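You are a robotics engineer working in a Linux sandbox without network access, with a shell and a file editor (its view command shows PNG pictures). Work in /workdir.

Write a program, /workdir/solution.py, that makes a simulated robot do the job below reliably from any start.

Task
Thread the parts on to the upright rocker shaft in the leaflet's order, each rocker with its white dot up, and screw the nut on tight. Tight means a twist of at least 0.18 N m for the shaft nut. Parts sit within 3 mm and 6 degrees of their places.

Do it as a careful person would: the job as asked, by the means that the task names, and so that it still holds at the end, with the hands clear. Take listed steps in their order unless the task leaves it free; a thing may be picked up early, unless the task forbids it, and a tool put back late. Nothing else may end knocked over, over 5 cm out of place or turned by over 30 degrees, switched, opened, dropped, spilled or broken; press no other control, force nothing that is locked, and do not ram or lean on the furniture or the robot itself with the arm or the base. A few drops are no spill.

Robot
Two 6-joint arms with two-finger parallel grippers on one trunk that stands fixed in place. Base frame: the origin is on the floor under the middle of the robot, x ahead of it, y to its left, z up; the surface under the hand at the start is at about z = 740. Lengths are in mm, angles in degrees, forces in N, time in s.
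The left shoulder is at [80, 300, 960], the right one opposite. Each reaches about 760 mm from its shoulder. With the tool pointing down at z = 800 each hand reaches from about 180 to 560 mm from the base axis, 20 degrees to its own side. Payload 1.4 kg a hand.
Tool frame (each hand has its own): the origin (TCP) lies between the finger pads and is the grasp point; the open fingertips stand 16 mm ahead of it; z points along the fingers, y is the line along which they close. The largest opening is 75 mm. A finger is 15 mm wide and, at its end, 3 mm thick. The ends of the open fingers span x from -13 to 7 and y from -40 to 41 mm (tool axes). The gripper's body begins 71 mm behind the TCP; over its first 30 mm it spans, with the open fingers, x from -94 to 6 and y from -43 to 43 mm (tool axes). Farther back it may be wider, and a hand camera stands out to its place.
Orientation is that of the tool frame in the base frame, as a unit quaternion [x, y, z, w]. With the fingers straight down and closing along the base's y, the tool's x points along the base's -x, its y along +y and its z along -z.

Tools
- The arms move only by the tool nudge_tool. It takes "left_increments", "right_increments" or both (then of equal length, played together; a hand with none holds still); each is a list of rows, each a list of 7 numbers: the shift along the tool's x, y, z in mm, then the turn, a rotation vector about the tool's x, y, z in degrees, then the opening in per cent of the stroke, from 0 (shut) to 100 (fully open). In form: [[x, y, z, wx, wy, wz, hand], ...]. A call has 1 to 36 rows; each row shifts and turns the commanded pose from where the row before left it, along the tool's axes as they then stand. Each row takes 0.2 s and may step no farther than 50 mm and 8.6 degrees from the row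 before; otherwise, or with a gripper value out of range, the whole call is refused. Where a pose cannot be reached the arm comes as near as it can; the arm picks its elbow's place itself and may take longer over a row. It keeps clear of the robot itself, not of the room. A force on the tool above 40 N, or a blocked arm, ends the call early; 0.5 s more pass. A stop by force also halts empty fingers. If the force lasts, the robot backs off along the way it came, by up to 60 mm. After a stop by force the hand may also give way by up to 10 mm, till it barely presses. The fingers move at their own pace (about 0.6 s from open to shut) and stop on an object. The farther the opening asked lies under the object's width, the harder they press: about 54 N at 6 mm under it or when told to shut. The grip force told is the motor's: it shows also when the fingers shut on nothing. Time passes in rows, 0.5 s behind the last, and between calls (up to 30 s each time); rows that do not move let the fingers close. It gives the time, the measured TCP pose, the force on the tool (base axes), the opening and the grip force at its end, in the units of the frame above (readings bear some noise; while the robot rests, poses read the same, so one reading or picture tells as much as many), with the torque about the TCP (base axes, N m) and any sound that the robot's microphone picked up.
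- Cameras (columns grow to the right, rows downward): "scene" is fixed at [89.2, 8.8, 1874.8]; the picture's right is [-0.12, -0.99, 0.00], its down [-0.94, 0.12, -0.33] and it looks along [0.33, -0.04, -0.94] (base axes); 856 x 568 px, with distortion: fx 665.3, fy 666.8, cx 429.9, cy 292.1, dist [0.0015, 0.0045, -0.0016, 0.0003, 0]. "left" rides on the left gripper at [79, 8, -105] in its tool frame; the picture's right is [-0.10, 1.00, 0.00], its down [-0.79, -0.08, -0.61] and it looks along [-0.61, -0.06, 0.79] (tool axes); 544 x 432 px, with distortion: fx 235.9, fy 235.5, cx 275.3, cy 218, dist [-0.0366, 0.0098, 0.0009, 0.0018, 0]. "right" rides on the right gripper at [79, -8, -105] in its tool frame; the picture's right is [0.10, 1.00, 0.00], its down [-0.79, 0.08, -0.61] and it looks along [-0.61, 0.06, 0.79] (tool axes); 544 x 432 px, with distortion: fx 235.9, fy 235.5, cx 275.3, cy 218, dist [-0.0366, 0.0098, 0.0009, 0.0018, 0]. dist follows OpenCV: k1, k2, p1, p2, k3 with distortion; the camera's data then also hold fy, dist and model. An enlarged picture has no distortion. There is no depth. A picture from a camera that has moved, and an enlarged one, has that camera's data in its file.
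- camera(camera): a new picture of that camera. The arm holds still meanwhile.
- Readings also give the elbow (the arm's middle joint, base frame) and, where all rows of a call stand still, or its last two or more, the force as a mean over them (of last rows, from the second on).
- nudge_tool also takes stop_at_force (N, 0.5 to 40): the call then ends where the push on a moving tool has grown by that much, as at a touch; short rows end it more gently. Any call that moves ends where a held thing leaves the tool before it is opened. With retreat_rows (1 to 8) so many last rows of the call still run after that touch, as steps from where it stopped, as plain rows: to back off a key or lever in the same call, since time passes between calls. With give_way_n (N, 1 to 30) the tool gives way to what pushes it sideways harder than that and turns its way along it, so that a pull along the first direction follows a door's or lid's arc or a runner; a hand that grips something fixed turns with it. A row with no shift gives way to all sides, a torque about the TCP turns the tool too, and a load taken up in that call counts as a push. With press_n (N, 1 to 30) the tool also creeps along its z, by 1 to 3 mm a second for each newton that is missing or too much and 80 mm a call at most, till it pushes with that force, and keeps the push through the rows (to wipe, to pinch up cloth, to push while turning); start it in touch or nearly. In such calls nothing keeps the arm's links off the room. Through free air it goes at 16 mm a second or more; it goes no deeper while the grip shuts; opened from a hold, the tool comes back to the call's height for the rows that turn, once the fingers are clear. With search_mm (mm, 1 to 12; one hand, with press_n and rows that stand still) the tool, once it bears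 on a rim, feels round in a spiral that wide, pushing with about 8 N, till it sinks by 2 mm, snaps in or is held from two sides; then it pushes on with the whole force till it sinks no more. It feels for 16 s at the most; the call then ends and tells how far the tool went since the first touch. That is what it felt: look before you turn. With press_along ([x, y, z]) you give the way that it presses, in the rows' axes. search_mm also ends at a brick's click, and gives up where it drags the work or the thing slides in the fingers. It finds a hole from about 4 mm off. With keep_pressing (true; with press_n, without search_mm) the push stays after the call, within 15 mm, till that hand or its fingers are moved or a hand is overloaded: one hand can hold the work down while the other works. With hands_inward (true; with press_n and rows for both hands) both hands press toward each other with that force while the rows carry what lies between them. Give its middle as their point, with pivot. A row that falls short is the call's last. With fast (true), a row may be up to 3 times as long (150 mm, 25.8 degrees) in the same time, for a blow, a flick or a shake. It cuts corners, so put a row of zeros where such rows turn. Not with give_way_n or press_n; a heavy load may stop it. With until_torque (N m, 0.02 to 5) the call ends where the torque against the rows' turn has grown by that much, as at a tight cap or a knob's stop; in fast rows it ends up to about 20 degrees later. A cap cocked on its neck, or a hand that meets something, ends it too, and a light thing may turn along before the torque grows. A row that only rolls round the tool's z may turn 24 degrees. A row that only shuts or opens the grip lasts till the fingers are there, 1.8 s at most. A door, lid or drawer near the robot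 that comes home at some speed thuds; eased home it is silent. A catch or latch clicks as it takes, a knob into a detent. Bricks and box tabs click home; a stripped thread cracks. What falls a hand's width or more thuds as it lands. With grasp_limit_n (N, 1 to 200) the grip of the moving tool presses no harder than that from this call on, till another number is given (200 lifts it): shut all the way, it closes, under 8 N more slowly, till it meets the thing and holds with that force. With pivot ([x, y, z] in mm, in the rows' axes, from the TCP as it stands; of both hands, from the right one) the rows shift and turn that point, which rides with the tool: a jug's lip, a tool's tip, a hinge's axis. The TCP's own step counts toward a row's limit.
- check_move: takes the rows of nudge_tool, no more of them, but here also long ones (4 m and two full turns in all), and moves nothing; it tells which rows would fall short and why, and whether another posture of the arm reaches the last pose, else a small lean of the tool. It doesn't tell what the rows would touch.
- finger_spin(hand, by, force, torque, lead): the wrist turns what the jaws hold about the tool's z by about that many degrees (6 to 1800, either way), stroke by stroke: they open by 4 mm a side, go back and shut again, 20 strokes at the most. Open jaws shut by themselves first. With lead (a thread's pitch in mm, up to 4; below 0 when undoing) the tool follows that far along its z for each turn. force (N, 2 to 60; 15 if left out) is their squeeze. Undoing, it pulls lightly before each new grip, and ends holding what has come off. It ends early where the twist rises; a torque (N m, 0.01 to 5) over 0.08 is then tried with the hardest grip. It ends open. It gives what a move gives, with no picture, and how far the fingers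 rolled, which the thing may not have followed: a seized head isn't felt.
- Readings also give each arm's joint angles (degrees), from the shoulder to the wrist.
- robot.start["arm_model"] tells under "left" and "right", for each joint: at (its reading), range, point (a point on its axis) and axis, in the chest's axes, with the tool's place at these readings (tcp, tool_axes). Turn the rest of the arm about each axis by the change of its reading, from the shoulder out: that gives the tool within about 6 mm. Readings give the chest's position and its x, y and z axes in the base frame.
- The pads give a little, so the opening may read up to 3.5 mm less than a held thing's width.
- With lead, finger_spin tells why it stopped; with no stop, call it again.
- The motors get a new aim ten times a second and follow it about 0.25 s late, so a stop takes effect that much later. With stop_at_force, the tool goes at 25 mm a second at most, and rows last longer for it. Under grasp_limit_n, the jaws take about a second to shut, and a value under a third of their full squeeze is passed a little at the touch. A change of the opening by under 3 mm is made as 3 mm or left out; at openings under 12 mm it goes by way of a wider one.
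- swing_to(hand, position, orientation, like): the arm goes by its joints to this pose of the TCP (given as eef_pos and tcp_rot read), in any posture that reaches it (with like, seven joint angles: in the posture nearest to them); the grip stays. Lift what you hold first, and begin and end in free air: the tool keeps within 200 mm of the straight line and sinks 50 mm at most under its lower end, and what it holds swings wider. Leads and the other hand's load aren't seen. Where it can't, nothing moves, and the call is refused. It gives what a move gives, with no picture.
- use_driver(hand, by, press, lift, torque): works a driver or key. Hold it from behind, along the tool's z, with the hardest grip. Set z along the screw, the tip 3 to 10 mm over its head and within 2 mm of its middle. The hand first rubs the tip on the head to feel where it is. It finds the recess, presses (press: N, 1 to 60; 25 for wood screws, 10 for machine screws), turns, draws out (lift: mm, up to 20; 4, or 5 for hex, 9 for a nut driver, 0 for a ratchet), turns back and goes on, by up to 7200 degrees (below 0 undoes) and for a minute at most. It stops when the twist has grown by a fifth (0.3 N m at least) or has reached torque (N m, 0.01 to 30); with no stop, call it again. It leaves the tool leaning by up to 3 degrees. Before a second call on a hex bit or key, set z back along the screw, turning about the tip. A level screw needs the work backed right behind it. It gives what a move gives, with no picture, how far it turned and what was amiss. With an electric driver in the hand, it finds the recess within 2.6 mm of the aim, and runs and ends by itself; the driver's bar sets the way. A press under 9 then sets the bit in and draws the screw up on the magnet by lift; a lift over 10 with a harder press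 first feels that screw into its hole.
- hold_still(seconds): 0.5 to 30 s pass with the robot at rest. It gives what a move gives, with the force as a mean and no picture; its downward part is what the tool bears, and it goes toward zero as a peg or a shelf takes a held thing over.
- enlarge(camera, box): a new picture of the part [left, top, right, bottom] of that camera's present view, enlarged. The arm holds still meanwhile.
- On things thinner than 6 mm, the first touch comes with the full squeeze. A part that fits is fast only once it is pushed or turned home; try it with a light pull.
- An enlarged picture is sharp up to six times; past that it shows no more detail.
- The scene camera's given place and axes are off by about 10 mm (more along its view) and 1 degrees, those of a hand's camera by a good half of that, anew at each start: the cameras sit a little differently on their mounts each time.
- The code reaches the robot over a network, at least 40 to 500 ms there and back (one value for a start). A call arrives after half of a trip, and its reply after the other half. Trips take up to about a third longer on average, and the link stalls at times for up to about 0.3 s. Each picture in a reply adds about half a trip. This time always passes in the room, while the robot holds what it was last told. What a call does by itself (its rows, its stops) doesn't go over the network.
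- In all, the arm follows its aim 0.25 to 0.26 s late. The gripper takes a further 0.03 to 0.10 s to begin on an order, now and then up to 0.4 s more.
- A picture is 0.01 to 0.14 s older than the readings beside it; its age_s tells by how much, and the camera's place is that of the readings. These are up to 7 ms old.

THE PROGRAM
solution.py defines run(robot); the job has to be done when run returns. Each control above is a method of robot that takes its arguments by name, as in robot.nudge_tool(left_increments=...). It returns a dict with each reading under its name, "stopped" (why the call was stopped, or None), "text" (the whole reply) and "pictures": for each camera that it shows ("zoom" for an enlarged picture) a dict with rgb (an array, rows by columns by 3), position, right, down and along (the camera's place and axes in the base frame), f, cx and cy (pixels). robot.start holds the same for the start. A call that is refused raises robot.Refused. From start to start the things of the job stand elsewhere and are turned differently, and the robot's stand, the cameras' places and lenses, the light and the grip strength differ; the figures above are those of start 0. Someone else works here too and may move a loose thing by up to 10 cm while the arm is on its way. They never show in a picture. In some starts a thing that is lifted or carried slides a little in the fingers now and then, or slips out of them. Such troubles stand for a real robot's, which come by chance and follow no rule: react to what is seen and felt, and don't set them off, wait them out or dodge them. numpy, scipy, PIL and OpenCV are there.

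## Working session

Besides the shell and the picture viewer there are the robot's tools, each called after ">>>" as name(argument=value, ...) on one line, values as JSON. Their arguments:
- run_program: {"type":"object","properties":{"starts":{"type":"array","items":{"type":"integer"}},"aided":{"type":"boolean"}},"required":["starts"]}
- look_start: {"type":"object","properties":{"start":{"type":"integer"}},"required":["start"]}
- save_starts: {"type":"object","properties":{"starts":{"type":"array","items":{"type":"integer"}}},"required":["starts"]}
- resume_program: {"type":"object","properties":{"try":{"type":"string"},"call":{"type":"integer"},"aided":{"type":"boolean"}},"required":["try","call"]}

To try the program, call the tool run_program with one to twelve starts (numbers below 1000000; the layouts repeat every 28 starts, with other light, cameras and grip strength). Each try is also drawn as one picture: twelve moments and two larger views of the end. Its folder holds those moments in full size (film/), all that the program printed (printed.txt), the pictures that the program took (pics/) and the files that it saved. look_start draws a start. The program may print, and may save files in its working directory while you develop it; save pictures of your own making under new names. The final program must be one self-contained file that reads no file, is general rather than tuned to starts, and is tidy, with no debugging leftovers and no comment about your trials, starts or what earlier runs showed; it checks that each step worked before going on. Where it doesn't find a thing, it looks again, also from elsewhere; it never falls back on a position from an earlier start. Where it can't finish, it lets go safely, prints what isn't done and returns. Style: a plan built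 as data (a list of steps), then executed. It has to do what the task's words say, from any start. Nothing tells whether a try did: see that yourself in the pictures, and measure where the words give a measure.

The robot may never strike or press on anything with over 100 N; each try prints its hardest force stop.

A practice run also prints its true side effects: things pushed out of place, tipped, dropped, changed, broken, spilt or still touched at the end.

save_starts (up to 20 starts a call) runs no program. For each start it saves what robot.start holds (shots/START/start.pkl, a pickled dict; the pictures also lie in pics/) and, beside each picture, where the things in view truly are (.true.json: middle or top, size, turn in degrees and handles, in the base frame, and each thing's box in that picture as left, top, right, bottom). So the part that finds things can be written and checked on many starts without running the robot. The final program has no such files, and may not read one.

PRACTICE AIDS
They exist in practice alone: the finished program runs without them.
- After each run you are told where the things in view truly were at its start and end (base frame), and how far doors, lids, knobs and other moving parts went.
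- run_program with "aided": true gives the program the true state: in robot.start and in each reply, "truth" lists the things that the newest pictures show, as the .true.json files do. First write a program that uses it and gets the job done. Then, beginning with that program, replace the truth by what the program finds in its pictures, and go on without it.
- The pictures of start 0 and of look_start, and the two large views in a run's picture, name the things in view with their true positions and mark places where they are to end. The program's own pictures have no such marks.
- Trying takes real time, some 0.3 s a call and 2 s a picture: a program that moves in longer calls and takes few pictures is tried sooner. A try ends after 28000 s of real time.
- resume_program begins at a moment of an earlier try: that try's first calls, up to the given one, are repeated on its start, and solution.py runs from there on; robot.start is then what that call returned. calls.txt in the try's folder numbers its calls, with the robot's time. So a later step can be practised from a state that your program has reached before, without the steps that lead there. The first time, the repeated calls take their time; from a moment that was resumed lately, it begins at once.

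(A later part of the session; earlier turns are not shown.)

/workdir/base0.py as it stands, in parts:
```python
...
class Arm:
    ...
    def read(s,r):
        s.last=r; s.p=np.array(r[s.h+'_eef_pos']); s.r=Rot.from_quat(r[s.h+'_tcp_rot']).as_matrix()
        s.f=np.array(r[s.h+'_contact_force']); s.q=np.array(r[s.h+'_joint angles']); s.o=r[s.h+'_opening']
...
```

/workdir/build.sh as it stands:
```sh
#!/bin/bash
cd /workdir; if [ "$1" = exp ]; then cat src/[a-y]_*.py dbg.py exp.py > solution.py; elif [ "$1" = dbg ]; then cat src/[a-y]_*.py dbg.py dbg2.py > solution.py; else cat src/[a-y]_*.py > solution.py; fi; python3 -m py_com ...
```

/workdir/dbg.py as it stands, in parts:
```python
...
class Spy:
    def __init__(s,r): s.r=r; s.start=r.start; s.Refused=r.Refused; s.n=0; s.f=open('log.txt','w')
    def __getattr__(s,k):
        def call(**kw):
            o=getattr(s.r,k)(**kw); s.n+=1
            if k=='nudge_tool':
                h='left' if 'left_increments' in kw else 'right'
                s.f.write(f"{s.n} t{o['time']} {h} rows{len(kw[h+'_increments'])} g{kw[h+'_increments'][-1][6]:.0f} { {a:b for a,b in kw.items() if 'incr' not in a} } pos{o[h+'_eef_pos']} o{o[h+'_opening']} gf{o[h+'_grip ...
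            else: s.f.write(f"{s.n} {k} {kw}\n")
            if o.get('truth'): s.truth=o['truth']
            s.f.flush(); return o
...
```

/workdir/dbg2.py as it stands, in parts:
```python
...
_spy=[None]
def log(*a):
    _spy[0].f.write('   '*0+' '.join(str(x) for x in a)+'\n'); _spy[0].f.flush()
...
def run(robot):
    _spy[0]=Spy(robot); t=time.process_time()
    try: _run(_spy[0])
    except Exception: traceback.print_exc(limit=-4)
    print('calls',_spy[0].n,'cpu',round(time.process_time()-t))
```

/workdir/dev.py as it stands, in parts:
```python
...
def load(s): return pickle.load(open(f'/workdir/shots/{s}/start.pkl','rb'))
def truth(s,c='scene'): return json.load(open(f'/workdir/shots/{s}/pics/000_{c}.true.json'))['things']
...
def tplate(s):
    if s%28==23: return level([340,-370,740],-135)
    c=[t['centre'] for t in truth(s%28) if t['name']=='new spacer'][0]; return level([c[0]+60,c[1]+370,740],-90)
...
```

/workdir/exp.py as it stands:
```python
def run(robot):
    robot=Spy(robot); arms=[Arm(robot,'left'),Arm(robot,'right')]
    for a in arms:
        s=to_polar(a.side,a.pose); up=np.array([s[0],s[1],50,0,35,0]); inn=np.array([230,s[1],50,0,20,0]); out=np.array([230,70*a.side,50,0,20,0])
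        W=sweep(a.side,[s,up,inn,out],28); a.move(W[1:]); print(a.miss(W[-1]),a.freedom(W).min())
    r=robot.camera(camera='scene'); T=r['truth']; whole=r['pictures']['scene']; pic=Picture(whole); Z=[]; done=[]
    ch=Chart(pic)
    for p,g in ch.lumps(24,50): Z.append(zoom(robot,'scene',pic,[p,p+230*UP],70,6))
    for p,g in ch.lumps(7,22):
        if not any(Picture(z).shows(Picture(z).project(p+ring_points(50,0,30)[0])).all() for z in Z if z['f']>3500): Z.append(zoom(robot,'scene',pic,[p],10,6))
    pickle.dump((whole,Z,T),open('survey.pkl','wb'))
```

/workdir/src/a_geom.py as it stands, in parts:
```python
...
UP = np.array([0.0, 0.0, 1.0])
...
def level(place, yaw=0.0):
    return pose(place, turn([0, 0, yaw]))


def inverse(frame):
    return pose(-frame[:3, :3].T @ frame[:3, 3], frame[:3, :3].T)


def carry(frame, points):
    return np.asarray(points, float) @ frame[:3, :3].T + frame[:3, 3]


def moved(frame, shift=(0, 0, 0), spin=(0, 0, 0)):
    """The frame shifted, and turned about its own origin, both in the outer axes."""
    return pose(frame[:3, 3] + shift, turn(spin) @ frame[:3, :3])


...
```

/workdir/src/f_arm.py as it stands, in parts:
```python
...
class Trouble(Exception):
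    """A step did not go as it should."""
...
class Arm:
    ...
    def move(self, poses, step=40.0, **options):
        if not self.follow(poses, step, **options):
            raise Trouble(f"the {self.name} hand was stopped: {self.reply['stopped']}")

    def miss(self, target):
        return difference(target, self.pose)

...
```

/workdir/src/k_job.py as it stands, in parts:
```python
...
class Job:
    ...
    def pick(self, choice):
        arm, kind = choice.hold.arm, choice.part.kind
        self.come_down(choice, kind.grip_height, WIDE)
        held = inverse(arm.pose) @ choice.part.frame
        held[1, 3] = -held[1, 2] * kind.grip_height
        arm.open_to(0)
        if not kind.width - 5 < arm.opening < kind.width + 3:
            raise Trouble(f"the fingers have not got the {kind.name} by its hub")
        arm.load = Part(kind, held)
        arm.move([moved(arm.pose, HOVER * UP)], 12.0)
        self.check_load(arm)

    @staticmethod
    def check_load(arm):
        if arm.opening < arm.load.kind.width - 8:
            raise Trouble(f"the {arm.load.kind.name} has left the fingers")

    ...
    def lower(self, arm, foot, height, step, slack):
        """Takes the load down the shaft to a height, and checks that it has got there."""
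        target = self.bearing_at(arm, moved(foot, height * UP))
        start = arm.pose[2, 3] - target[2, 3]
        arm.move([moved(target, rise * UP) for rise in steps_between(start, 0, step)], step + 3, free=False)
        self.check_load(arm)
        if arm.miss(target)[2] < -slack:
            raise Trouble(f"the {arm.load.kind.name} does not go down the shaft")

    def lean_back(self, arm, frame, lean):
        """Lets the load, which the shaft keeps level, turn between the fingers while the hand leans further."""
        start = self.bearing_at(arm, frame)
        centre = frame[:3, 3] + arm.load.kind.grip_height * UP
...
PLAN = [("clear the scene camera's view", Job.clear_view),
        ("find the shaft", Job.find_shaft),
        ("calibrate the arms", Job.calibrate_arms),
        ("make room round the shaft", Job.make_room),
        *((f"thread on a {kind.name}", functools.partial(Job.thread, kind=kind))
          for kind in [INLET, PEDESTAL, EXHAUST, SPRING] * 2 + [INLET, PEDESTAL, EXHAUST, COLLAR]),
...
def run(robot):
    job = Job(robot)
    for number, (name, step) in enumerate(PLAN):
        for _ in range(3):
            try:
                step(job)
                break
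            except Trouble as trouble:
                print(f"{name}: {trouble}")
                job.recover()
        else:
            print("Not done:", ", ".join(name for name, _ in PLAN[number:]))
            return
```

View /workdir/runs/018_start2/film.png

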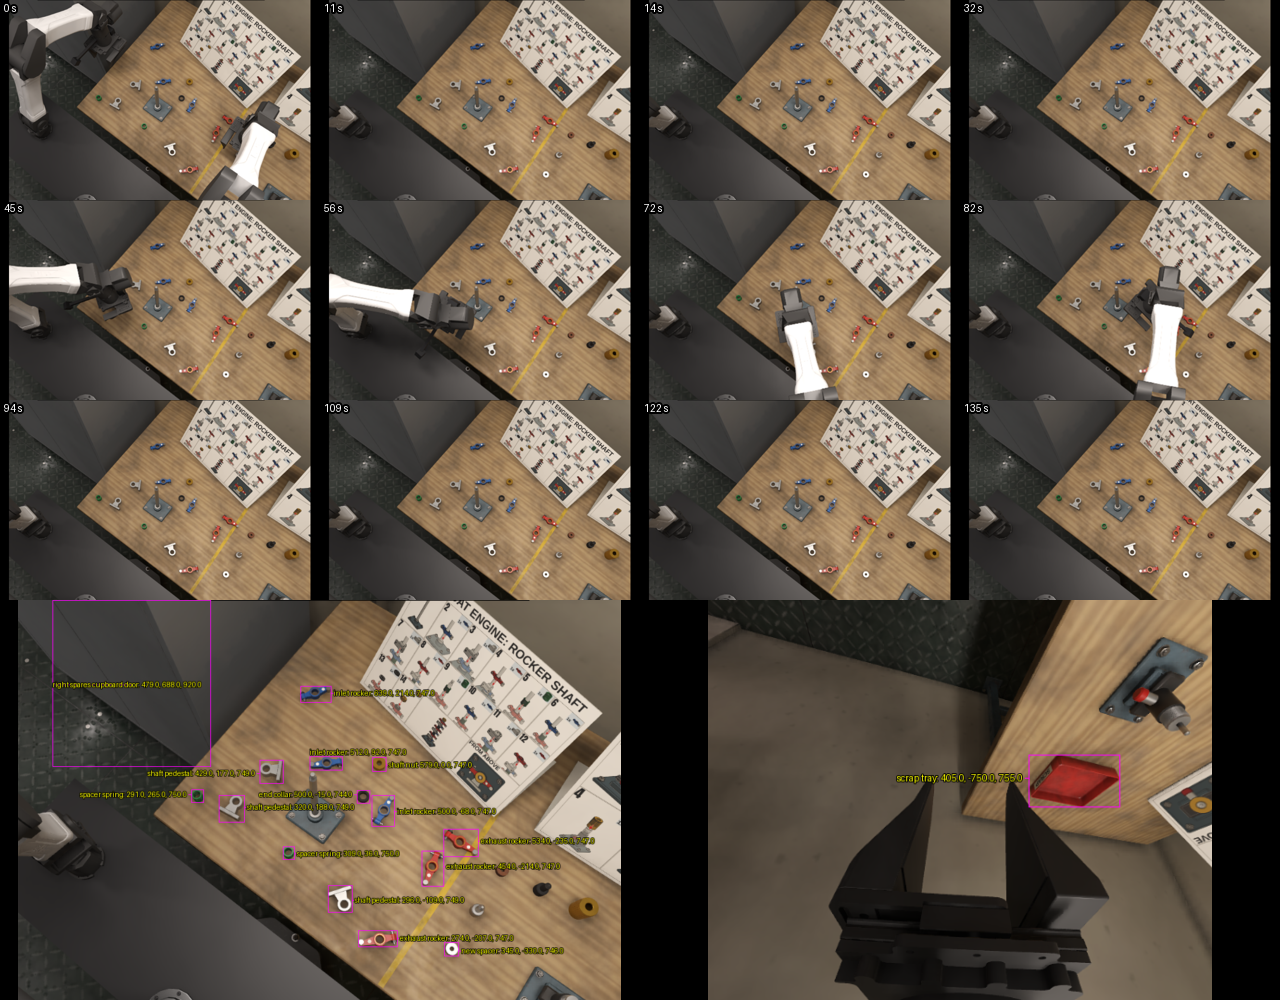

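```bash
cd /workdir/runs/018_start2 && cut -c1-200 log.txt | sed -n '90,200p' | grep -v enlarge; cd /workdir; python3 - <<'EOF'
from dev import *
for s in range(28):
    T={t['name']:t for c in ('scene','left','right') for t in truth(s,c)}
    P=tplate(s) if s!=23 else level([373,-345,740],-135); B=inverse(P@level([0,0,0],90))
    print(s,[(k,carry(B,v['centre']).round(),v.get('size')) for k,v in T.items() if 'cupb' in k or 'door' in k])
EOF
```

```text
## choice take blue inlet rocker [632. 228.] -33 left (16, 30, 16) m7.4 (6.2, -73.8, -73.8, 60.0, 14.0) cpu0.4
47 t97.3 left rows1 g64 {'grasp_limit_n': 200} pos[105.5, 513.0, 1003.7] o47.9 gf0.1 F[1.0, -0.9, -1.1] T[0.01, 0.04, 0.06] heard=None stop=None
48 t102.6 left rows36 g64 {} pos[379.1, 516.4, 907.1] o47.9 gf0.0 F[-4.8, -3.2, -0.9] T[0.01, 0.14, 0.08] heard=None stop=stopped in row 23 (left hand): the force on the tool passed its limit at 45 N 
   > come_down miss [ 253.1 -299.7  -98.6   -3.8  -13.4  -47.2] free 17
49 t104.1 left rows1 g64 {} pos[384.2, 519.4, 907.1] o47.9 gf0.0 F[-2.2, -0.5, -0.7] T[0.09, -0.16, -0.02] heard=None stop=None
50 t107.7 left rows14 g64 {} pos[114.6, 520.4, 991.8] o47.9 gf0.0 F[1.3, 1.9, 1.4] T[0.05, 0.03, -0.02] heard=None stop=None
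   > park miss [-8.3 -6.8 12.3 -0.6  3.   0.8] free 15
51 t108.8 right rows1 g64 {} pos[115.2, -531.7, 1003.5] o47.9 gf0.1 F[0.5, 0.7, 0.1] T[0.0, 0.03, -0.02] heard=None stop=None
52 camera {'camera': 'scene'}
## choice take blue inlet rocker [632. 228.] -33 left (16, 30, 16) m7.4 (6.2, -73.8, -73.8, 60.0, 14.0) cpu0.4
53 t110.8 left rows1 g64 {'grasp_limit_n': 200} pos[114.6, 520.4, 991.8] o47.9 gf0.1 F[1.4, 1.5, 1.4] T[0.05, 0.04, 0.02] heard=None stop=None
54 t116.0 left rows35 g64 {} pos[382.7, 517.0, 904.8] o47.9 gf0.1 F[1.2, 0.6, 1.3] T[0.03, 0.1, 0.05] heard=None stop=stopped in row 22 (left hand): the force on the tool passed its limit at 45 N (the
   > come_down miss [ 249.4 -300.3  -96.4   -2.9  -12.6  -47.7] free 18
55 t117.4 left rows1 g64 {} pos[384.8, 519.6, 905.4] o47.9 gf0.0 F[-0.9, 0.2, -0.1] T[-0.1, -0.07, 0.06] heard=None stop=None
56 t121.0 left rows14 g64 {} pos[111.8, 519.6, 995.7] o47.9 gf0.1 F[0.6, 1.9, 0.9] T[0.07, -0.01, 0.03] heard=None stop=None
   > park miss [-5.5 -6.   8.5 -0.7  2.   0.5] free 15
57 t122.0 right rows1 g64 {} pos[115.1, -531.7, 1003.4] o47.9 gf0.1 F[0.8, -0.7, -0.5] T[0.0, -0.01, 0.0] heard=None stop=None
58 camera {'camera': 'scene'}
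## choice take blue inlet rocker [632. 228.] -33 left (16, 30, 16) m7.4 (6.2, -73.8, -73.8, 60.0, 14.0) cpu0.4
59 t124.0 left rows1 g64 {'grasp_limit_n': 200} pos[111.8, 519.6, 995.7] o47.9 gf0.1 F[1.2, 1.3, 0.7] T[0.06, 0.05, 0.03] heard=None stop=None
60 t129.1 left rows35 g64 {} pos[380.1, 515.7, 904.0] o47.9 gf0.0 F[2.1, 0.9, 0.9] T[0.03, 0.17, 0.04] heard=None stop=stopped in row 22 (left hand): the force on the tool passed its limit at 45 N (th
   > come_down miss [ 252.  -299.   -95.6   -2.5  -12.5  -47.6] free 18
61 t130.6 left rows1 g64 {} pos[386.2, 518.1, 905.1] o47.9 gf0.1 F[-3.8, -0.5, -0.1] T[0.02, -0.39, -0.01] heard=None stop=None
62 t134.2 left rows14 g64 {} pos[114.0, 519.3, 991.5] o47.9 gf0.1 F[1.2, 1.6, 0.9] T[0.06, 0.07, 0.0] heard=None stop=None
   > park miss [-7.7 -5.7 12.6 -1.   3.   0.8] free 15
63 t135.1 right rows1 g64 {} pos[115.5, -531.7, 1003.5] o47.9 gf0.0 F[0.1, -0.5, 0.2] T[-0.01, -0.04, -0.01] heard=None stop=None
0 [('right spares cupboard door', array([ 74., 648., 180.]), None)]
1 []
2 []
3 []
4 []
5 []
6 []
7 [('right spares cupboard door', array([ 74., 648., 180.]), None)]
8 []
9 []
10 []
11 []
12 []
13 []
14 []
15 []
16 []
17 []
18 []
19 []
20 []
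21 []
22 []
23 []
24 []
25 []
26 []
27 []
```

View /workdir/shots/2/pics/000_left.png

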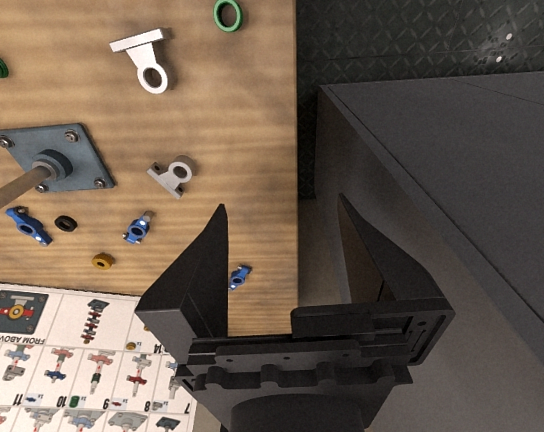

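```bash
cd /workdir && sed -i 's/^CUPBOARD = .*/CUPBOARD = box((-1200, 40, -TABLE), (-390, 900, 1200)).corners     # in the plate'"'"'s frame/' src/i_bench.py && grep -n CUPBOARD src/i_bench.py && ./build.sh dbg && (python3 t24.py 0 1 7 9 11 15 > o1.txt 2>&1 &  python3 t24.py 17 25 12 14 23 > o2.txt 2>&1; wait); cat o1.txt o2.txt
```

```text
9:CUPBOARD = box((-1200, 40, -TABLE), (-390, 900, 1200)).corners     # in the plate's frame
111:        return Room(balls, [STAND, Block(carry(self.plate, CUPBOARD), drawn=False)])
0 r40/12 r30/15 r35/14 r30/15 l50/4 r50/9 r35/14 r30/15 [l30/4.9] r35/14 r50/6 r40/8 r30/15 r30/15 5
1 r30/9 r30/15 l50/4 r30/15 [l30/4.9] r30/14 [r45/4.0] r30/14 [r30/4.9] r30/14 r30/15 [l30/4.9] r30/14 [l50S/0.5] l40/14 [r35/4.6] l40/14 r30/15 r30/15 16
7 l45/12 r30/13 r30/14 r30/15 l45/6 r40/14 r20/6 r30/15 [l30/4.9] r30/14 [l30/5.0] r30/15 [r30/4.9] r40/14 r30/15 r30/15 11
9 l40/12 l40/4 r30/14 r30/15 l35/6 l40/14 r25/14 r30/15 [r30/4.9] r30/14 [l30/5.0] r30/15 l40/14 r30/15 r30/15 8
11 l40/12 r40/6 r30/14 r30/15 r20/7 r15/4 r25/12 r30/15 [l45/4.0] r30/14 [r40/3.2] r30/15 [l30/4.0] r35/14 r40/14 r30/15 10
15 r35/12 r30/14 r25/14 r30/15 l40/8 [l30/5.0] r30/15 [r30/4.9] r30/14 l45/13 l40/8 [r50S/0.5] r40/14 [r25/4.6] r40/14 l45/13 r30/15 12
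17 l45/12 r30/15 r30/14 r30/15 [l30/4.9] r30/14 l45/13 r30/14 l45/13 [r20/4.6] r30/14 [l10/3.8] r30/15 r30/13 r30/15 r35/15 11
25 [l30/4.2] l45/12 r30/14 r30/14 r30/15 [l30/4.9] r30/14 r25/14 r30/14 r30/15 [r30/4.9] r25/14 l40/14 r40/14 r30/15 r30/15 11
12 l35/12 l35/14 r30/14 l30/15 [r30/4.9] l35/14 l30/14 l50/4 l30/15 [r30/4.9] l35/14 [r30/4.9] l35/14 [r25/4.9] l35/14 r25/9 r30/15 15
14 r25/7 l35/13 r35/14 l30/15 l30/14 r35/15 r35/10 l30/15 [r45/2.1] l35/14 [r30/4.9] l35/15 [r30/4.9] l35/14 r30/15 l35/15 10
23 r30/12 r30/13 r25/14 r30/15 r15/3 r15/7 [r20/4.4] r35/15 r40/14 [r40/3.2] r35/15 [r30/4.9] r30/14 [l50S/0.2] r20/3 r30/15 r30/15 14
```

>>> run_program(starts=[2], aided=true)

```text
start 2: the program ran to its end; ended at 473 s after 244 calls; force stops 0; side effects: none; picture: runs/019_start2/film.png
truly, at the start (base frame, mm): inlet rocker middle [512.0, 92.0, 747.0], turned 135.0 degrees; shaft pedestal middle [320.0, 188.0, 749.0], turned -82.0 degrees; exhaust rocker middle [274.0, -207.0, 747.0], turned 136.0 degrees; spacer spring middle [309.0, 36.0, 750.0], turned -92.0 degrees; inlet rocker middle [639.0, 214.0, 747.0], turned -34.0 degrees; shaft pedestal middle [296.0, -109.0, 749.0], turned 145.0 degrees; exhaust rocker middle [454.0, -214.0, 747.0], turned -167.0 degrees; spacer spring middle [291.0, 265.0, 750.0], turned -9.0 degrees; inlet rocker middle [500.0, -68.0, 747.0], turned 6.0 degrees; shaft pedestal middle [429.0, 177.0, 749.0], turned 31.0 degrees; exhaust rocker middle [534.0, -235.0, 747.0], turned -89.0 degrees; end collar middle [500.0, -15.0, 744.0], turned -62.0 degrees; shaft nut middle [579.0, 0.0, 747.0], turned -127.0 degrees; new nozzle middle [435.0, -330.0, 767.0], turned 90.0 degrees; new spacer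 middle [345.0, -330.0, 746.0], turned 90.0 degrees; rusty spacer middle [535.0, -330.0, 746.0], turned 90.0 degrees
truly, at the end (base frame, mm): inlet rocker middle [512.0, 92.0, 747.0], turned 135.0 degrees; shaft pedestal middle [396.0, 40.0, 793.0], turned -89.0 degrees; exhaust rocker middle [406.0, 36.0, 809.0], turned -86.0 degrees; spacer spring middle [309.0, 36.0, 750.0], turned -92.0 degrees; inlet rocker middle [406.0, 38.0, 777.0], turned -90.0 degrees; shaft pedestal middle [296.0, -109.0, 749.0], turned 145.0 degrees; exhaust rocker middle [405.0, 36.0, 823.0], turned -97.0 degrees; spacer spring middle [291.0, 265.0, 750.0], turned -9.0 degrees; inlet rocker middle [500.0, -68.0, 747.0], turned 6.0 degrees; shaft pedestal middle [429.0, 177.0, 749.0], turned 31.0 degrees; exhaust rocker middle [406.0, 36.0, 837.0], turned -91.0 degrees; end collar middle [500.0, -15.0, 744.0], turned -62.0 degrees; shaft nut middle [579.0, 0.0, 747.0], turned -127.0 degrees; new spacer middle [345.0, -330.0, 746.0], turned 90.0 degrees; right spares cupboard door middle [479.0, 688.0, 920.0], turned to 0.0 degrees (shut 0.0, open 105.0); scrap tray middle [405.0, -750.0, 755.0], turned -90.0 degrees
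truly, parts that move: right spares cupboard door turns from 0 (shut) to 105 (open) degrees: 0 at the start, 0 to 0 on the way, 0 at the end
thread on a blue inlet rocker: the blue inlet rocker is not where it lay
thread on a red exhaust rocker: the red exhaust rocker does not go down the shaft
thread on a red exhaust rocker: the red exhaust rocker does not go down the shaft
thread on a red exhaust rocker: the red exhaust rocker does not go down the shaft
Not done: thread on a red exhaust rocker, thread on a spring, thread on a blue inlet rocker, thread on a pedestal, thread on a red exhaust rocker, thread on a spring, thread on a blue inlet rocker, thread on a pedestal, thread on a red exhaust rocker, thread on a collar, screw the nut on tight
calls 244 cpu 49
```

```bash
cd /workdir && cat > lg.sh <<'EOF'
#!/bin/bash
# compact log: lg.sh RUN from to   (call numbers)
python3 - "$@" <<'PY'
import sys,re,glob
d=glob.glob(f'/workdir/runs/{sys.argv[1]}*')[0]; a,b=(int(x) for x in sys.argv[2:4]); only=len(sys.argv)>4; n=0; out=[]
for l in open(d+'/log.txt'):
    l=l.rstrip(); m=re.match(r'(\d+) ',l)
    if m: n=int(m[1])
    if not a<=n<=b: continue
    if m and (' enlarge ' in l or ' camera ' in l): continue
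    l=re.sub(r'\[\s+','[',re.sub(r'\s+',' ',l)).replace(' heard=None','').replace(' stop=None','').replace(' {}','').replace("'grasp_limit_n': ",'N').replace('array','')
    l=re.sub(r' pos\[[^]]*\]','',l).replace(', ',' ').replace('. ',' ').replace('.]',']')
    if l.startswith(' >'):
        if not only: out[-1]+=l
    elif not(only and m and 'stop=' not in l and 'heard' not in l): out.append(l[:200] if not only else f'{n} '+l[:170])
print('\n'.join(out))
PY
EOF
chmod +x lg.sh; ./lg.sh 019 45 165
```

```text
## lump [496 -246] None
## choice take blue inlet rocker [632 228] -33 left (16 30 16) m7.4 (6.2 -73.8 -73.8 60.0 14.0) cpu0.5
47 t97.0 left rows1 g64 {N200} o47.9 gf0.0 F[1.6 0.2 -2.7] T[0.05 0.03 0.01]
48 t103.9 left rows30 g64 o47.9 gf0.0 F[-2.0 0.5 1.5] T[0.02 0.04 0.03] > come_down miss [-0.3 0.1 -2.8 -0 0 -0.1] free 16
# fit d010 come_down q0.82 d [3.6 -2.8 4.6 -0 -0.3 -0.6] sd [6.6 7.3 5.3 0.5 0.7 3 ] cpu0.2
50 t106.2 left rows5 g64 o47.9 gf0.0 F[-2.1 -0.1 0.6] T[0.03 0.04 0.01] > come_down miss [0.3 -0.9 -1.7 -0.2 -0.2 -0.1] free 21
# fit d011 come_down q0.25 d [-8.9 -0.3 -5.8 0 0.2 0.5] sd [2.4 3.7 1.7 0.5 0.5 1 ] cpu0.2
52 t107.7 left rows1 g64 o47.9 gf0.0 F[-2.4 0.9 0.7] T[0.01 0.04 0.03]
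53 t110.3 left rows9 g64 o47.9 gf0.1 F[0.5 -0.1 -2.0] T[0.01 -0.05 0.0] > recover miss [0.4 -0.7 5.4 -0.1 -0.5 -0 ] free 14
54 t116.8 left rows28 g64 o47.9 gf0.1 F[0.6 -1.4 -1.9] T[0.04 0.02 0.0] > park miss [1.7 1.1 0.5 0.3 0.2 0 ] free 15
55 t118.0 right rows1 g64 o47.9 gf0.0 F[1.0 -1.2 0.6] T[-0.04 0.02 -0.01]
## lump [622 300] ('blue inlet rocker' ([622 298]) -25)
## choice take blue inlet rocker [622 298] -25 left (16 30 16) m7.4 (6.2 -73.8 -73.8 60.0 14.0) cpu0.4
58 t121.7 left rows1 g64 {N200} o47.9 gf0.0 F[0.8 -0.9 -1.5] T[0.04 0.0 -0.02]
59 t128.4 left rows29 g64 o47.9 gf0.2 F[-7.1 0.6 0.4] T[-0.05 -0.02 0.03] > come_down miss [-0.7 0.9 -6.4 -0.1 0.5 -0.2] free 16
# fit d012 come_down q0.79 d [2.4 -1.3 0.6 0.2 -0 -0.3] sd [6.5 7 1.7 0.5 0.5 3 ] cpu0.2
61 t131.0 left rows6 g64 o47.9 gf0.0 F[-0.1 1.0 1.8] T[0.03 0.06 0.04] > come_down miss [-0.6 -1.1 -0.2 -0.2 0.1 0.1] free 30
# fit d013 come_down q0.78 d [-0.1 0.2 0.2 0.2 0.1 -0 ] sd [2.6 3.3 1.4 0.5 0.5 1 ] cpu0.2
63 t132.9 left rows3 g64 o47.9 gf0.1 F[-0.1 0.4 1.0] T[0.0 0.04 -0.01] > come_down miss [-0.3 -1.1 -0.7 -0.1 0.1 0.1] free 31
64 t134.0 left rows2 g64 o47.9 gf0.0 F[-5.2 -0.1 0.5] T[0.03 0.01 -0.01] > come_down miss [-0.3 -1.2 -0.8 -0.1 0.1 0 ] free 31
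65 t135.2 left rows2 g64 o47.9 gf0.1 F[-3.6 0.0 1.3] T[0.01 0.02 0.0] > come_down miss [-0.2 -0.9 -0.8 -0.1 0.1 0 ] free 31
66 t136.3 left rows2 g64 o47.9 gf0.1 F[-2.6 0.0 1.2] T[0.01 0.0 0.01] > come_down miss [-0.2 -1 -0.8 -0.1 0.1 0 ] free 31
67 t137.5 left rows2 g64 o47.9 gf0.2 F[-2.4 0.1 1.3] T[0.02 0.0 0.0] > come_down miss [-0.2 -1 -0.8 -0.1 0.1 0 ] free 31
68 t139.2 left rows1 g0 o23.6 gf50.1 F[-5.7 0.6 1.3] T[0.01 -0.01 0.0]
69 t141.3 left rows7 g0 o23.6 gf50.0 F[5.8 0.2 -2.3] T[0.02 0.01 0.02] > pick miss [4.2 -1 11.6 0.1 -1.5 -0.1] free 27
70 t146.4 left rows21 g0 o23.2 gf49.5 F[-4.0 1.8 -3.0] T[0.03 0.04 0.04] > aim_at_tip miss [3.3 -1.6 0.4 -0.4 0.6 0 ] free 14
# fit d014 see_load q0.80 d [-0 0.2 -4.3 0.5 0.2 0.8] sd [3 2 3 3 6 4] cpu0.3
# fit d015 see_shaft q0.91 d [-1.4 -0.8 0.7 0 0.1 0 ] sd [1.9 2 1.3 0.3 0.3 0.3] cpu0.1
72 t148.8 left rows4 g0 o23.2 gf50.1 F[-0.1 0.4 0.1] T[0.08 0.01 0.0] > aim_at_tip miss [-0.8 0.3 -3 -0 0.3 -0 ] free 20
# fit d016 see_load q0.81 d [-0 -0.1 -0.1 0.1 0 -0 ] sd [1 1 1 1 1 1] cpu0.2
# fit d017 see_shaft q0.87 d [0.5 0.9 0.2 -0.1 0.1 -0 ] sd [1.3 1.6 1.2 0.3 0.3 0.3] cpu0.1
74 t150.6 left rows2 g0 o23.2 gf49.4 F[3.9 -3.3 1.9] T[0.06 0.02 0.07] > aim_at_tip miss [-0.3 1.8 -0.8 -0 0.1 0.2] free 22
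75 t151.8 left rows2 g0 o23.2 gf50.3 F[1.3 -1.0 -0.2] T[0.02 0.01 0.02] > aim_at_tip miss [-0.4 1.5 -0.7 0.1 0 0.1] free 22
76 t152.9 left rows2 g0 o23.2 gf50.2 F[1.2 -1.4 0.4] T[0.01 0.05 0.02] > aim_at_tip miss [-0.4 1.5 -0.7 -0 0.1 0.1] free 22
77 t154.1 left rows2 g0 o23.2 gf50.4 F[3.3 -1.6 0.7] T[0.02 0.05 0.02] > aim_at_tip miss [-0.4 1.6 -0.5 -0 0.1 0.1] free 22
78 t155.3 left rows2 g0 o23.2 gf49.6 F[2.4 -0.9 2.4] T[0.02 0.06 0.01] > aim_at_tip miss [0 1.2 0.4 -0.1 -0 0 ] free 22
79 t157.0 left rows5 g0 o23.2 gf50.1 F[2.6 -1.8 0.8] T[0.08 0.1 0.01] > lower miss [-0.1 1.5 2.6 -0.2 -0.1 0.1] free 22
80 t160.4 left rows13 g0 o23.2 gf49.8 F[-1.1 -0.6 2.0] T[0.05 0.0 -0.03] > lower miss [-0.2 1.1 -3.6 -0.1 0.1 -0 ] free 26
81 t161.9 left rows1 g0 {N6} o23.9 gf8.2 F[0.1 -0.3 1.2] T[0.09 0.09 -0.02]
82 t165.0 left rows12 g0 o23.9 gf8.7 F[2.2 -1.0 -0.3] T[0.03 0.0 0.0] > lean_back miss [-1 0.7 0.6 -0.3 0.1 -0.4] free 35
83 t166.0 left rows1 g0 {N15} o23.9 gf14.1 F[0.8 -0.5 -0.2] T[0.1 0.06 0.1]
84 t167.1 left rows2 g0 o23.9 gf14.6 F[-3.5 0.5 -1.4] T[0.03 -0.04 0.06] > swing miss [-0.9 0.7 0.5 -0.5 0.2 -0.6] free 35
85 t170.9 left rows15 g0 o23.9 gf14.3 F[-0.6 0.7 0.4] T[0.07 0.04 0.03] > lower miss [-1.5 1.2 0.8 -0.3 -0.3 -0.4] free 34
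# fit d018 see_load q0.68 d [-0 0.1 -0.9 -2.5 -0.7 -0 ] sd [2 1 2 2 3 2] cpu0.1
# fit d019 see_shaft q0.55 d [2 -0.2 -0.5 0 -0 -0 ] sd [3.4 2.8 2.2 0.3 0.4 0.3] cpu0.4
87 t173.2 left rows3 g0 o23.6 gf13.9 F[-1.3 1.1 -3.7] T[-0.04 -0.01 -0.02] > lower miss [0.6 1.3 1.2 -0.1 -0.4 -0.3] free 36
88 t174.4 left rows1 g52 o38.8 gf0.0 F[0.1 -0.2 -2.4] T[0.03 0.02 0.03]
89 t176.5 left rows7 g52 o38.8 gf0.0 F[1.6 -1.8 -0.9] T[0.06 -0.07 0.06] > leave_seat miss [-4.6 3.8 -2.3 0.6 0.8 -0.3] free 32
90 t183.5 left rows31 g52 o38.8 gf0.1 F[-0.7 -2.1 -2.4] T[0.03 -0.03 -0.02] > park miss [-1.8 -1.5 -1.2 -0.1 0 0.1] free 14
## stack d020 blue inlet rocker q0.75 [0.1 0 0.1 -0 0.1 0.5] colour True dot True
## truth [('inl' 777.0 -90.0 0)]
## choice take pedestal [326 200] -82 left (90 30 0) m19.5 (15.0 0.2 0.2 60.0 0.0) cpu0.2
94 t186.4 left rows1 g64 {N200} o47.9 gf0.0 F[0.0 -0.9 -3.8] T[0.06 -0.04 -0.02]
95 t191.4 left rows21 g64 o47.9 gf0.0 F[0.1 0.9 2.6] T[0.04 0.1 -0.03] > come_down miss [1.4 -1.1 0.5 -0.3 -0.4 0.2] free 17
# fit d021 come_down q0.87 d [0.2 1.3 0.3 0.1 -0 -0.4] sd [6.2 6.2 1.3 0.4 0.4 3 ] cpu0.2
97 t193.8 left rows5 g64 o47.9 gf0.0 F[0.5 -1.2 1.1] T[0.05 0.02 0.05] > come_down miss [1.3 -1.1 0.1 0.1 -0.3 0.4] free 19
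# fit d022 come_down q0.88 d [0.1 0.9 0.2 0.1 -0 0.3] sd [2.1 1.8 1.3 0.4 0.4 1 ] cpu0.2
99 t195.7 left rows3 g64 o47.9 gf0.1 F[-0.6 -0.2 1.7] T[0.0 0.08 -0.01] > come_down miss [1.5 -0.5 0.3 -0.2 -0.5 0.4] free 19
100 t196.8 left rows2 g64 o47.9 gf0.1 F[0.3 -0.1 0.6] T[0.01 -0.02 -0.03] > come_down miss [-0.3 0 -0.4 0.1 0.2 0.2] free 19
101 t198.0 left rows1 g0 o25.8 gf50.0 F[-0.9 -0.8 0.9] T[-0.01 -0.02 0.03]
102 t199.9 left rows6 g0 o25.8 gf49.9 F[-0.2 -1.1 -2.7] T[-0.02 -0.07 0.03] > pick miss [1.2 -1.1 -0 -0 -0 0 ] free 23
103 t204.3 left rows17 g0 o25.8 gf50.1 F[-1.0 1.4 -0.2] T[-0.01 0.04 -0.02] > aim_at_tip miss [1 -0.3 -0 0 -0.3 0 ] free 16
# fit d023 see_load q0.88 d [0.3 0.1 0.5 0.3 -0.2 0.5] sd [3 2 3 3 6 4] cpu0.4
# fit d024 see_shaft q0.92 d [-0.9 -0.4 -0.3 0 -0 -0 ] sd [1.5 1.4 1.1 0.3 0.3 0.3] cpu0.1
105 t206.7 left rows4 g0 o25.8 gf50.2 F[3.7 -3.6 1.5] T[0.05 0.02 0.05] > aim_at_tip miss [0.6 -1 2.8 -0.3 -0.4 0 ] free 21
# fit d025 see_load q0.90 d [0 -0 0 -0 -0 -0.1] sd [1 1 1 1 1 1] cpu0.2
# fit d026 see_shaft q0.92 d [-0.1 0.3 0.3 -0 0 -0 ] sd [1.4 1.2 1 0.2 0.3 0.3] cpu0.1
107 t208.8 left rows3 g0 o25.8 gf50.1 F[3.6 -3.1 0.8] T[0.0 0.04 0.01] > aim_at_tip miss [0.5 -1.1 4.3 -0.4 -0.4 0 ] free 22
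108 t209.9 left rows2 g0 o25.8 gf49.8 F[-0.4 0.1 -2.6] T[-0.03 -0.01 -0.01] > aim_at_tip miss [1.4 -1.7 3.6 -0.5 -0.6 0.1] free 22
109 t211.1 left rows2 g0 o25.8 gf49.7 F[0.6 0.6 -3.1] T[0.0 0.0 0.04] > aim_at_tip miss [-0 -0.4 0.9 -0.1 -0.2 0.1] free 22
110 t212.2 left rows2 g0 o25.8 gf50.1 F[1.5 -1.7 -0.6] T[0.01 0.03 -0.02] > aim_at_tip miss [0.2 -0.2 1 -0.2 -0.2 0 ] free 22
111 t213.4 left rows2 g0 o25.8 gf50.2 F[1.8 -2.6 -0.1] T[0.05 -0.02 0.0] > aim_at_tip miss [-0.3 -0.8 1 -0.1 -0.2 -0 ] free 22
112 t215.2 left rows5 g0 o25.8 gf50.2 F[2.9 -3.6 0.3] T[-0.02 0.08 -0.01] > lower miss [1 -0.9 2.9 -0.4 -0.4 0.1] free 23
113 t218.3 left rows12 g0 o25.8 gf49.5 F[1.6 -1.6 0.6] T[0.01 0.02 0.01] > lower miss [0.1 -0.3 0.1 0.1 0.1 0 ] free 26
114 t219.8 left rows1 g0 {N6} o26.6 gf8.4 F[-0.6 -1.1 0.8] T[0.02 0.02 0.0]
115 t222.9 left rows12 g0 o26.6 gf8.1 F[1.8 -3.3 -1.1] T[-0.03 0.07 -0.03] > lean_back miss [1.5 0.4 1.5 -0.2 -0.7 0.6] free 37
116 t223.9 left rows1 g0 {N15} o26.2 gf13.8 F[3.1 -2.3 -0.3] T[0.07 0.12 -0.07]
117 t225.1 left rows2 g0 o26.2 gf13.7 F[0.8 -1.7 -1.3] T[0.02 0.12 0.04] > swing miss [0.6 -0.9 1.4 -0.4 -0.4 0.3] free 38
118 t228.6 left rows14 g0 o26.2 gf14.1 F[0.1 -0.6 1.4] T[0.04 0.04 0.01] > lower miss [0.9 -0.5 -1.3 -0.1 -0 0.2] free 33
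# fit d027 see_load q0.88 d [0.9 -0.2 -0.5 -0.6 -2.4 0.7] sd [2 1 2 2 3 2] cpu0.2
# fit d028 see_shaft q0.73 d [-0.3 0.8 0.2 -0.1 -0 -0 ] sd [1.8 1.5 1.1 0.3 0.3 0.3] cpu0.2
120 t231.2 left rows5 g0 o26.2 gf13.7 F[-1.7 0.5 2.3] T[0.04 0.0 -0.02] > lower miss [0.5 0.2 -1.2 -0.1 0.2 0.1] free 34
121 t232.4 left rows1 g55 o41.4 gf0.0 F[-0.5 1.1 1.5] T[0.03 0.03 -0.04]
122 t234.5 left rows7 g55 o41.4 gf0.0 F[1.2 -0.5 -1.6] T[-0.01 0.01 -0.06] > leave_seat miss [-0.4 -0.3 -1.4 0.1 0.3 0.2] free 29
123 t241.5 left rows31 g55 o41.4 gf0.1 F[1.1 -1.2 -1.0] T[-0.02 0.03 0.06] > park miss [-0.9 0.1 1.7 0.4 0.2 0.2] free 14
## stack d029 pedestal q0.78 [-0.1 0.1 0.4 0.1 -0.9 -0.1] colour False dot True
## truth [('sha' 793.0 -90.0 2) ('inl' 777.0 -90.0 0)]
## choice take red exhaust rocker [277 -198] 137 right (172 35 8) m18.3 (14.6 82.2 82.2 60.0 0.0) cpu0.3
127 t244.5 right rows1 g64 {N200} o47.9 gf0.2 F[0.0 -1.7 -0.1] T[-0.04 -0.04 0.02]
128 t249.5 right rows21 g64 o47.9 gf0.1 F[0.0 -2.8 1.1] T[0.05 0.01 0.02] > come_down miss [1.5 1 1.2 0.1 -0.4 0 ] free 18
# fit d030 come_down q0.76 d [-1.3 -0.3 0.5 -0 -0.1 -0.3] sd [7.4 6.9 2.3 0.6 0.6 3 ] cpu0.2
130 t251.4 right rows6 g64 o47.9 gf0.1 F[0.9 0.5 2.5] T[0.01 0.12 -0.02] > come_down miss [-0.7 -0.8 -19.5 -0.1 -0.1 -0.2] free 21
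# fit d031 come_down q0.77 d [0.6 0.3 -0.1 -0.1 -0.1 0.1] sd [3.8 3.2 1.5 0.5 0.5 1 ] cpu0.2
132 t252.9 right rows5 g64 o47.9 gf0.1 F[0.7 -1.2 2.1] T[0.01 0.08 0.07] > come_down miss [0.3 -0.8 -34.1 0 -0.3 -0.1] free 20
133 t253.9 right rows5 g64 o47.9 gf0.0 F[1.4 -0.6 0.7] T[0.02 0.1 0.01] > come_down miss [0.5 -0.4 -32.9 0 -0.2 -0.1] free 20
134 t255.7 right rows5 g64 o47.9 gf0.1 F[0.3 -0.7 0.8] T[0.02 0.05 0.03] > come_down miss [-0.4 -0.9 -0.2 -0.2 -0 -0.1] free 20
135 t256.8 right rows1 g0 o23.9 gf50.5 F[-1.4 -2.3 1.8] T[0.1 0.02 0.03]
136 t259.0 right rows7 g0 o23.6 gf50.1 F[-0.2 0.5 -2.2] T[0.01 -0.09 -0.03] > pick miss [-2.7 -1.3 -1.3 -0.4 0.6 -0 ] free 24
137 t265.8 right rows29 g0 o23.6 gf49.2 F[-0.8 0.3 -1.8] T[0.0 -0.08 -0.11] > aim_at_tip miss [0 2.3 2 0.3 -0.1 0.1] free 2
# fit d032 see_load q0.74 d [0 -0.2 -0.3 -1.8 0.3 3 ] sd [3 2 3 3 6 4] cpu0.2
# fit d033 see_shaft q0.83 d [-1.7 -0.1 2.4 -0 -0.2 -0 ] sd [1.8 2 2.1 0.3 0.3 0.3] cpu0.1
139 t267.9 right rows3 g0 o23.6 gf49.8 F[6.6 3.8 1.7] T[-0.03 0.05 0.02] > aim_at_tip miss [0.1 1.1 7.3 1.1 -0.7 0.2] free 21
# fit d034 see_load q0.74 d [-0 -0 0.1 0.2 -0.1 0.1] sd [1 1 1 1 1 1] cpu0.2
# fit d035 see_shaft q0.66 d [1.8 0 0.8 -0 0.2 0 ] sd [1.3 1.6 1.3 0.3 0.3 0.3] cpu0.1
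141 t269.8 right rows2 g0 o23.6 gf49.5 F[3.2 1.8 -0.1] T[-0.03 -0.01 -0.01] > aim_at_tip miss [0.8 -0.8 -1.5 -0.2 0.1 -0.2] free 22
142 t270.9 right rows2 g0 o23.6 gf50.1 F[-0.6 0.2 -0.9] T[-0.04 0.01 -0.04] > aim_at_tip miss [0.9 -0.3 0.2 -0.1 0 -0.1] free 22
143 t272.1 right rows2 g0 o23.6 gf49.6 F[-3.3 -1.1 -2.0] T[0.01 -0.02 0.0] > aim_at_tip miss [0.5 -0.7 -2.4 -0.2 0.2 -0.2] free 22
144 t273.2 right rows2 g0 o23.6 gf50.2 F[2.1 2.4 1.1] T[-0.03 0.03 -0.02] > aim_at_tip miss [0.4 -0.9 -0.7 -0.2 0.1 -0.2] free 22
145 t274.4 right rows2 g0 o23.6 gf50.1 F[-0.2 0.0 -1.6] T[0.03 0.01 0.01] > aim_at_tip miss [0.6 -0.7 -0.7 -0.2 0.1 -0.1] free 22
146 t276.4 right rows6 g0 o23.6 gf50.6 F[3.7 3.1 0.5] T[-0.1 0.03 0.04] > lower miss [0.1 -0.8 0.1 -0.2 0 -0.1] free 22
147 t279.7 right rows13 g0 o23.6 gf50.0 F[-0.3 1.0 0.7] T[-0.08 0.03 -0.04] > lower miss [-0.2 0.5 -9.2 -0.5 0.8 0.1] free 26
148 t280.9 left rows1 g64 o48.3 gf0.1 F[-0.2 -1.8 -1.2] T[-0.03 0.0 -0.01]
149 t282.0 right rows1 g64 o47.5 gf0.1 F[-2.3 -2.0 -0.5] T[-0.04 0.0 -0.01] heard=thud
150 t284.4 right rows8 g64 o47.5 gf0.1 F[8.0 3.5 2.7] T[0.0 0.03 0.03] > recover miss [-1 -1.9 -8.9 -1.3 0.9 -0.1] free 26
151 t292.4 right rows36 g64 o47.5 gf0.2 F[0.8 -0.5 1.5] T[-0.06 -0.03 0.08]
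152 t293.5 right rows2 g64 o47.5 gf0.0 F[0.9 -0.8 1.0] T[-0.02 -0.01 0.08] > park miss [-1.8 -1.6 7 -1 0.6 -0.2] free 15
## choice take red exhaust rocker [457 -200] -167 right (188 35 8) m18.3 (14.4 80.7 98.2 60.0 0.0) cpu0.3
154 t295.4 right rows1 g64 {N200} o47.5 gf0.0 F[0.5 -0.7 -0.5] T[-0.04 -0.01 0.01]
155 t301.2 right rows25 g64 o47.5 gf0.1 F[-3.6 -1.0 0.5] T[-0.03 0.02 0.04] > come_down miss [-0.6 3 -1.5 -0.1 -0 0.1] free 19
# fit d036 come_down q0.80 d [0.5 -2.3 0.4 -0.1 -0.1 -0.1] sd [6.4 6.4 1.7 0.5 0.5 3 ] cpu0.2
157 t303.7 right rows6 g64 o47.5 gf0.0 F[0.7 0.1 1.7] T[0.0 0.07 0.02] > come_down miss [-0.7 1.3 -1.4 0.2 0.4 0.1] free 42
# fit d037 come_down q0.80 d [-0.5 -0.4 0.3 -0.2 0.1 0.1] sd [2.4 2.3 1.4 0.4 0.4 1 ] cpu0.1
159 t305.6 right rows3 g64 o47.5 gf0.1 F[0.3 0.1 1.4] T[-0.04 0.07 -0.03] > come_down miss [-0.2 0.6 -2 -0 -0 -0 ] free 41
160 t306.7 right rows2 g64 o47.5 gf0.1 F[-0.9 -0.3 1.5] T[0.02 0.03 -0.01] > come_down miss [-1.4 0.6 -1.9 0 0.2 0 ] free 41
161 t307.9 right rows2 g64 o47.5 gf0.1 F[0.0 0.1 -0.2] T[0.02 0.0 0.01] > come_down miss [-0.9 0.3 -1.6 -0 0.2 -0.1] free 41
162 t309.0 right rows2 g64 o47.5 gf0.0 F[-1.1 -0.2 1.3] T[0.04 0.03 0.03] > come_down miss [-0.9 0.6 -1.5 0 0.2 0 ] free 41
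163 t310.2 right rows2 g64 o47.5 gf0.2 F[-0.4 -1.2 2.2] T[-0.01 0.01 0.02] > come_down miss [-0.9 0.6 -1.5 0 0.2 0 ] free 41
164 t311.4 right rows1 g0 o23.6 gf50.1 F[-2.2 -0.6 2.0] T[0.02 -0.02 -0.01]
165 t313.5 right rows7 g0 o23.6 gf49.7 F[0.6 0.8 -2.5] T[0.01 -0.02 -0.04] > pick miss [2.8 1.3 3.6 0.1 -0.9 0.1] free 44
```

```bash
cd /workdir/runs/019_start2 && ls | grep -v jpg; sed -n '130,134p' calls.txt | cut -c1-400; grep -n "^13[0-4] " log.txt | cut -c1-150; cd /workdir; cat t18.py | head -40
```

```text
calls.txt
film
film.png
log.txt
pics
printed.txt
solution.py
130 251.4 s nudge_tool
131 251.7 s enlarge
132 252.9 s nudge_tool
133 253.9 s nudge_tool
134 255.7 s nudge_tool
249:130 t251.4 right rows6 g64 {} pos[274.4, -209.9, 792.5] o47.9 gf0.1 F[0.9, 0.5, 2.5] T[0.01, 0.12, -0.02] heard=None stop=None
251:131 enlarge {'camera': 'right', 'box': [180, 46, 387, 211]}
253:132 t252.9 right rows5 g64 {} pos[273.9, -209.7, 791.0] o47.9 gf0.1 F[0.7, -1.2, 2.1] T[0.01, 0.08, 0.07] heard=None stop=None
255:133 t253.9 right rows5 g64 {} pos[273.7, -210.0, 789.8] o47.9 gf0.0 F[1.4, -0.6, 0.7] T[0.02, 0.1, 0.01] heard=None stop=None
257:134 t255.7 right rows5 g64 {} pos[274.1, -209.6, 757.2] o47.9 gf0.1 F[0.3, -0.7, 0.8] T[0.02, 0.05, 0.03] heard=None stop=None
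from dev import *
for v in ([200,0,40,0,20,0],[220,0,40,0,15,0],[230,0,50,0,20,0],[250,0,60,0,25,0],[230,50,-10,0,10,0],[180,0,30,0,10,0]):
    T=from_polar(1,v)[0]; a,p,_=posture(1,T); print(v,a,freedom(a),p[2].round(),p[3].round())
```

```bash
cd /workdir && python3 - <<'EOF'
p='dbg.py'; s=open(p).read()
s=s.replace("s.n=0; s.f=open('log.txt','w')","s.n=0; s.f=open('log.txt','w'); s.rec=[]; s.keys=set(r.start)")
s=s.replace("            else: s.f.write(f\"{s.n} {k} {kw}\\n\")","""                s.rec.append((s.n,h,kw,{a:b for a,b in o.items() if a not in('pictures','truth')}))
                extra={a:b for a,b in o.items() if a not in s.keys and a not in('heard','stopped','text')}
                if extra: s.f.write(f"# extra {extra}\\n")
            else: s.f.write(f"{s.n} {k} {kw}\\n")""")
open(p,'w').write(s)
p='dbg2.py'; s=open(p).read()
s=s.replace("    print('calls'","    pickle.dump(({a:b for a,b in robot.start.items() if a!='pictures'},_spy[0].rec),open('rec.pkl','wb'))\n    print('calls'")
open(p,'w').write(s)
p='src/k_job.py'; s=open(p).read()
s=s.replace('''        self.check_load(arm)
        if arm.miss(target)[2] < -slack:
            raise Trouble(f"the {arm.load.kind.name} does not go down the shaft")
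''','''        if arm.miss(target)[2] < -slack:
            arm.move([target], step + 3, free=False, more=-0.7 * arm.miss(target)[2])
        self.check_load(arm)
        if arm.miss(target)[2] < -slack:
            raise Trouble(f"the {arm.load.kind.name} does not go down the shaft")
''').replace("arm.move([target], step + 3, free=False, more=-0.7 * arm.miss(target)[2])","arm.move([moved(target, 0.8 * arm.miss(target)[2] * UP)], step + 3, free=False)")
s=s.replace("        for _ in range(3):\n            try:","        for _ in range(2):\n            try:")
open(p,'w').write(s)
EOF
./build.sh dbg
```

```text
(no output)
```

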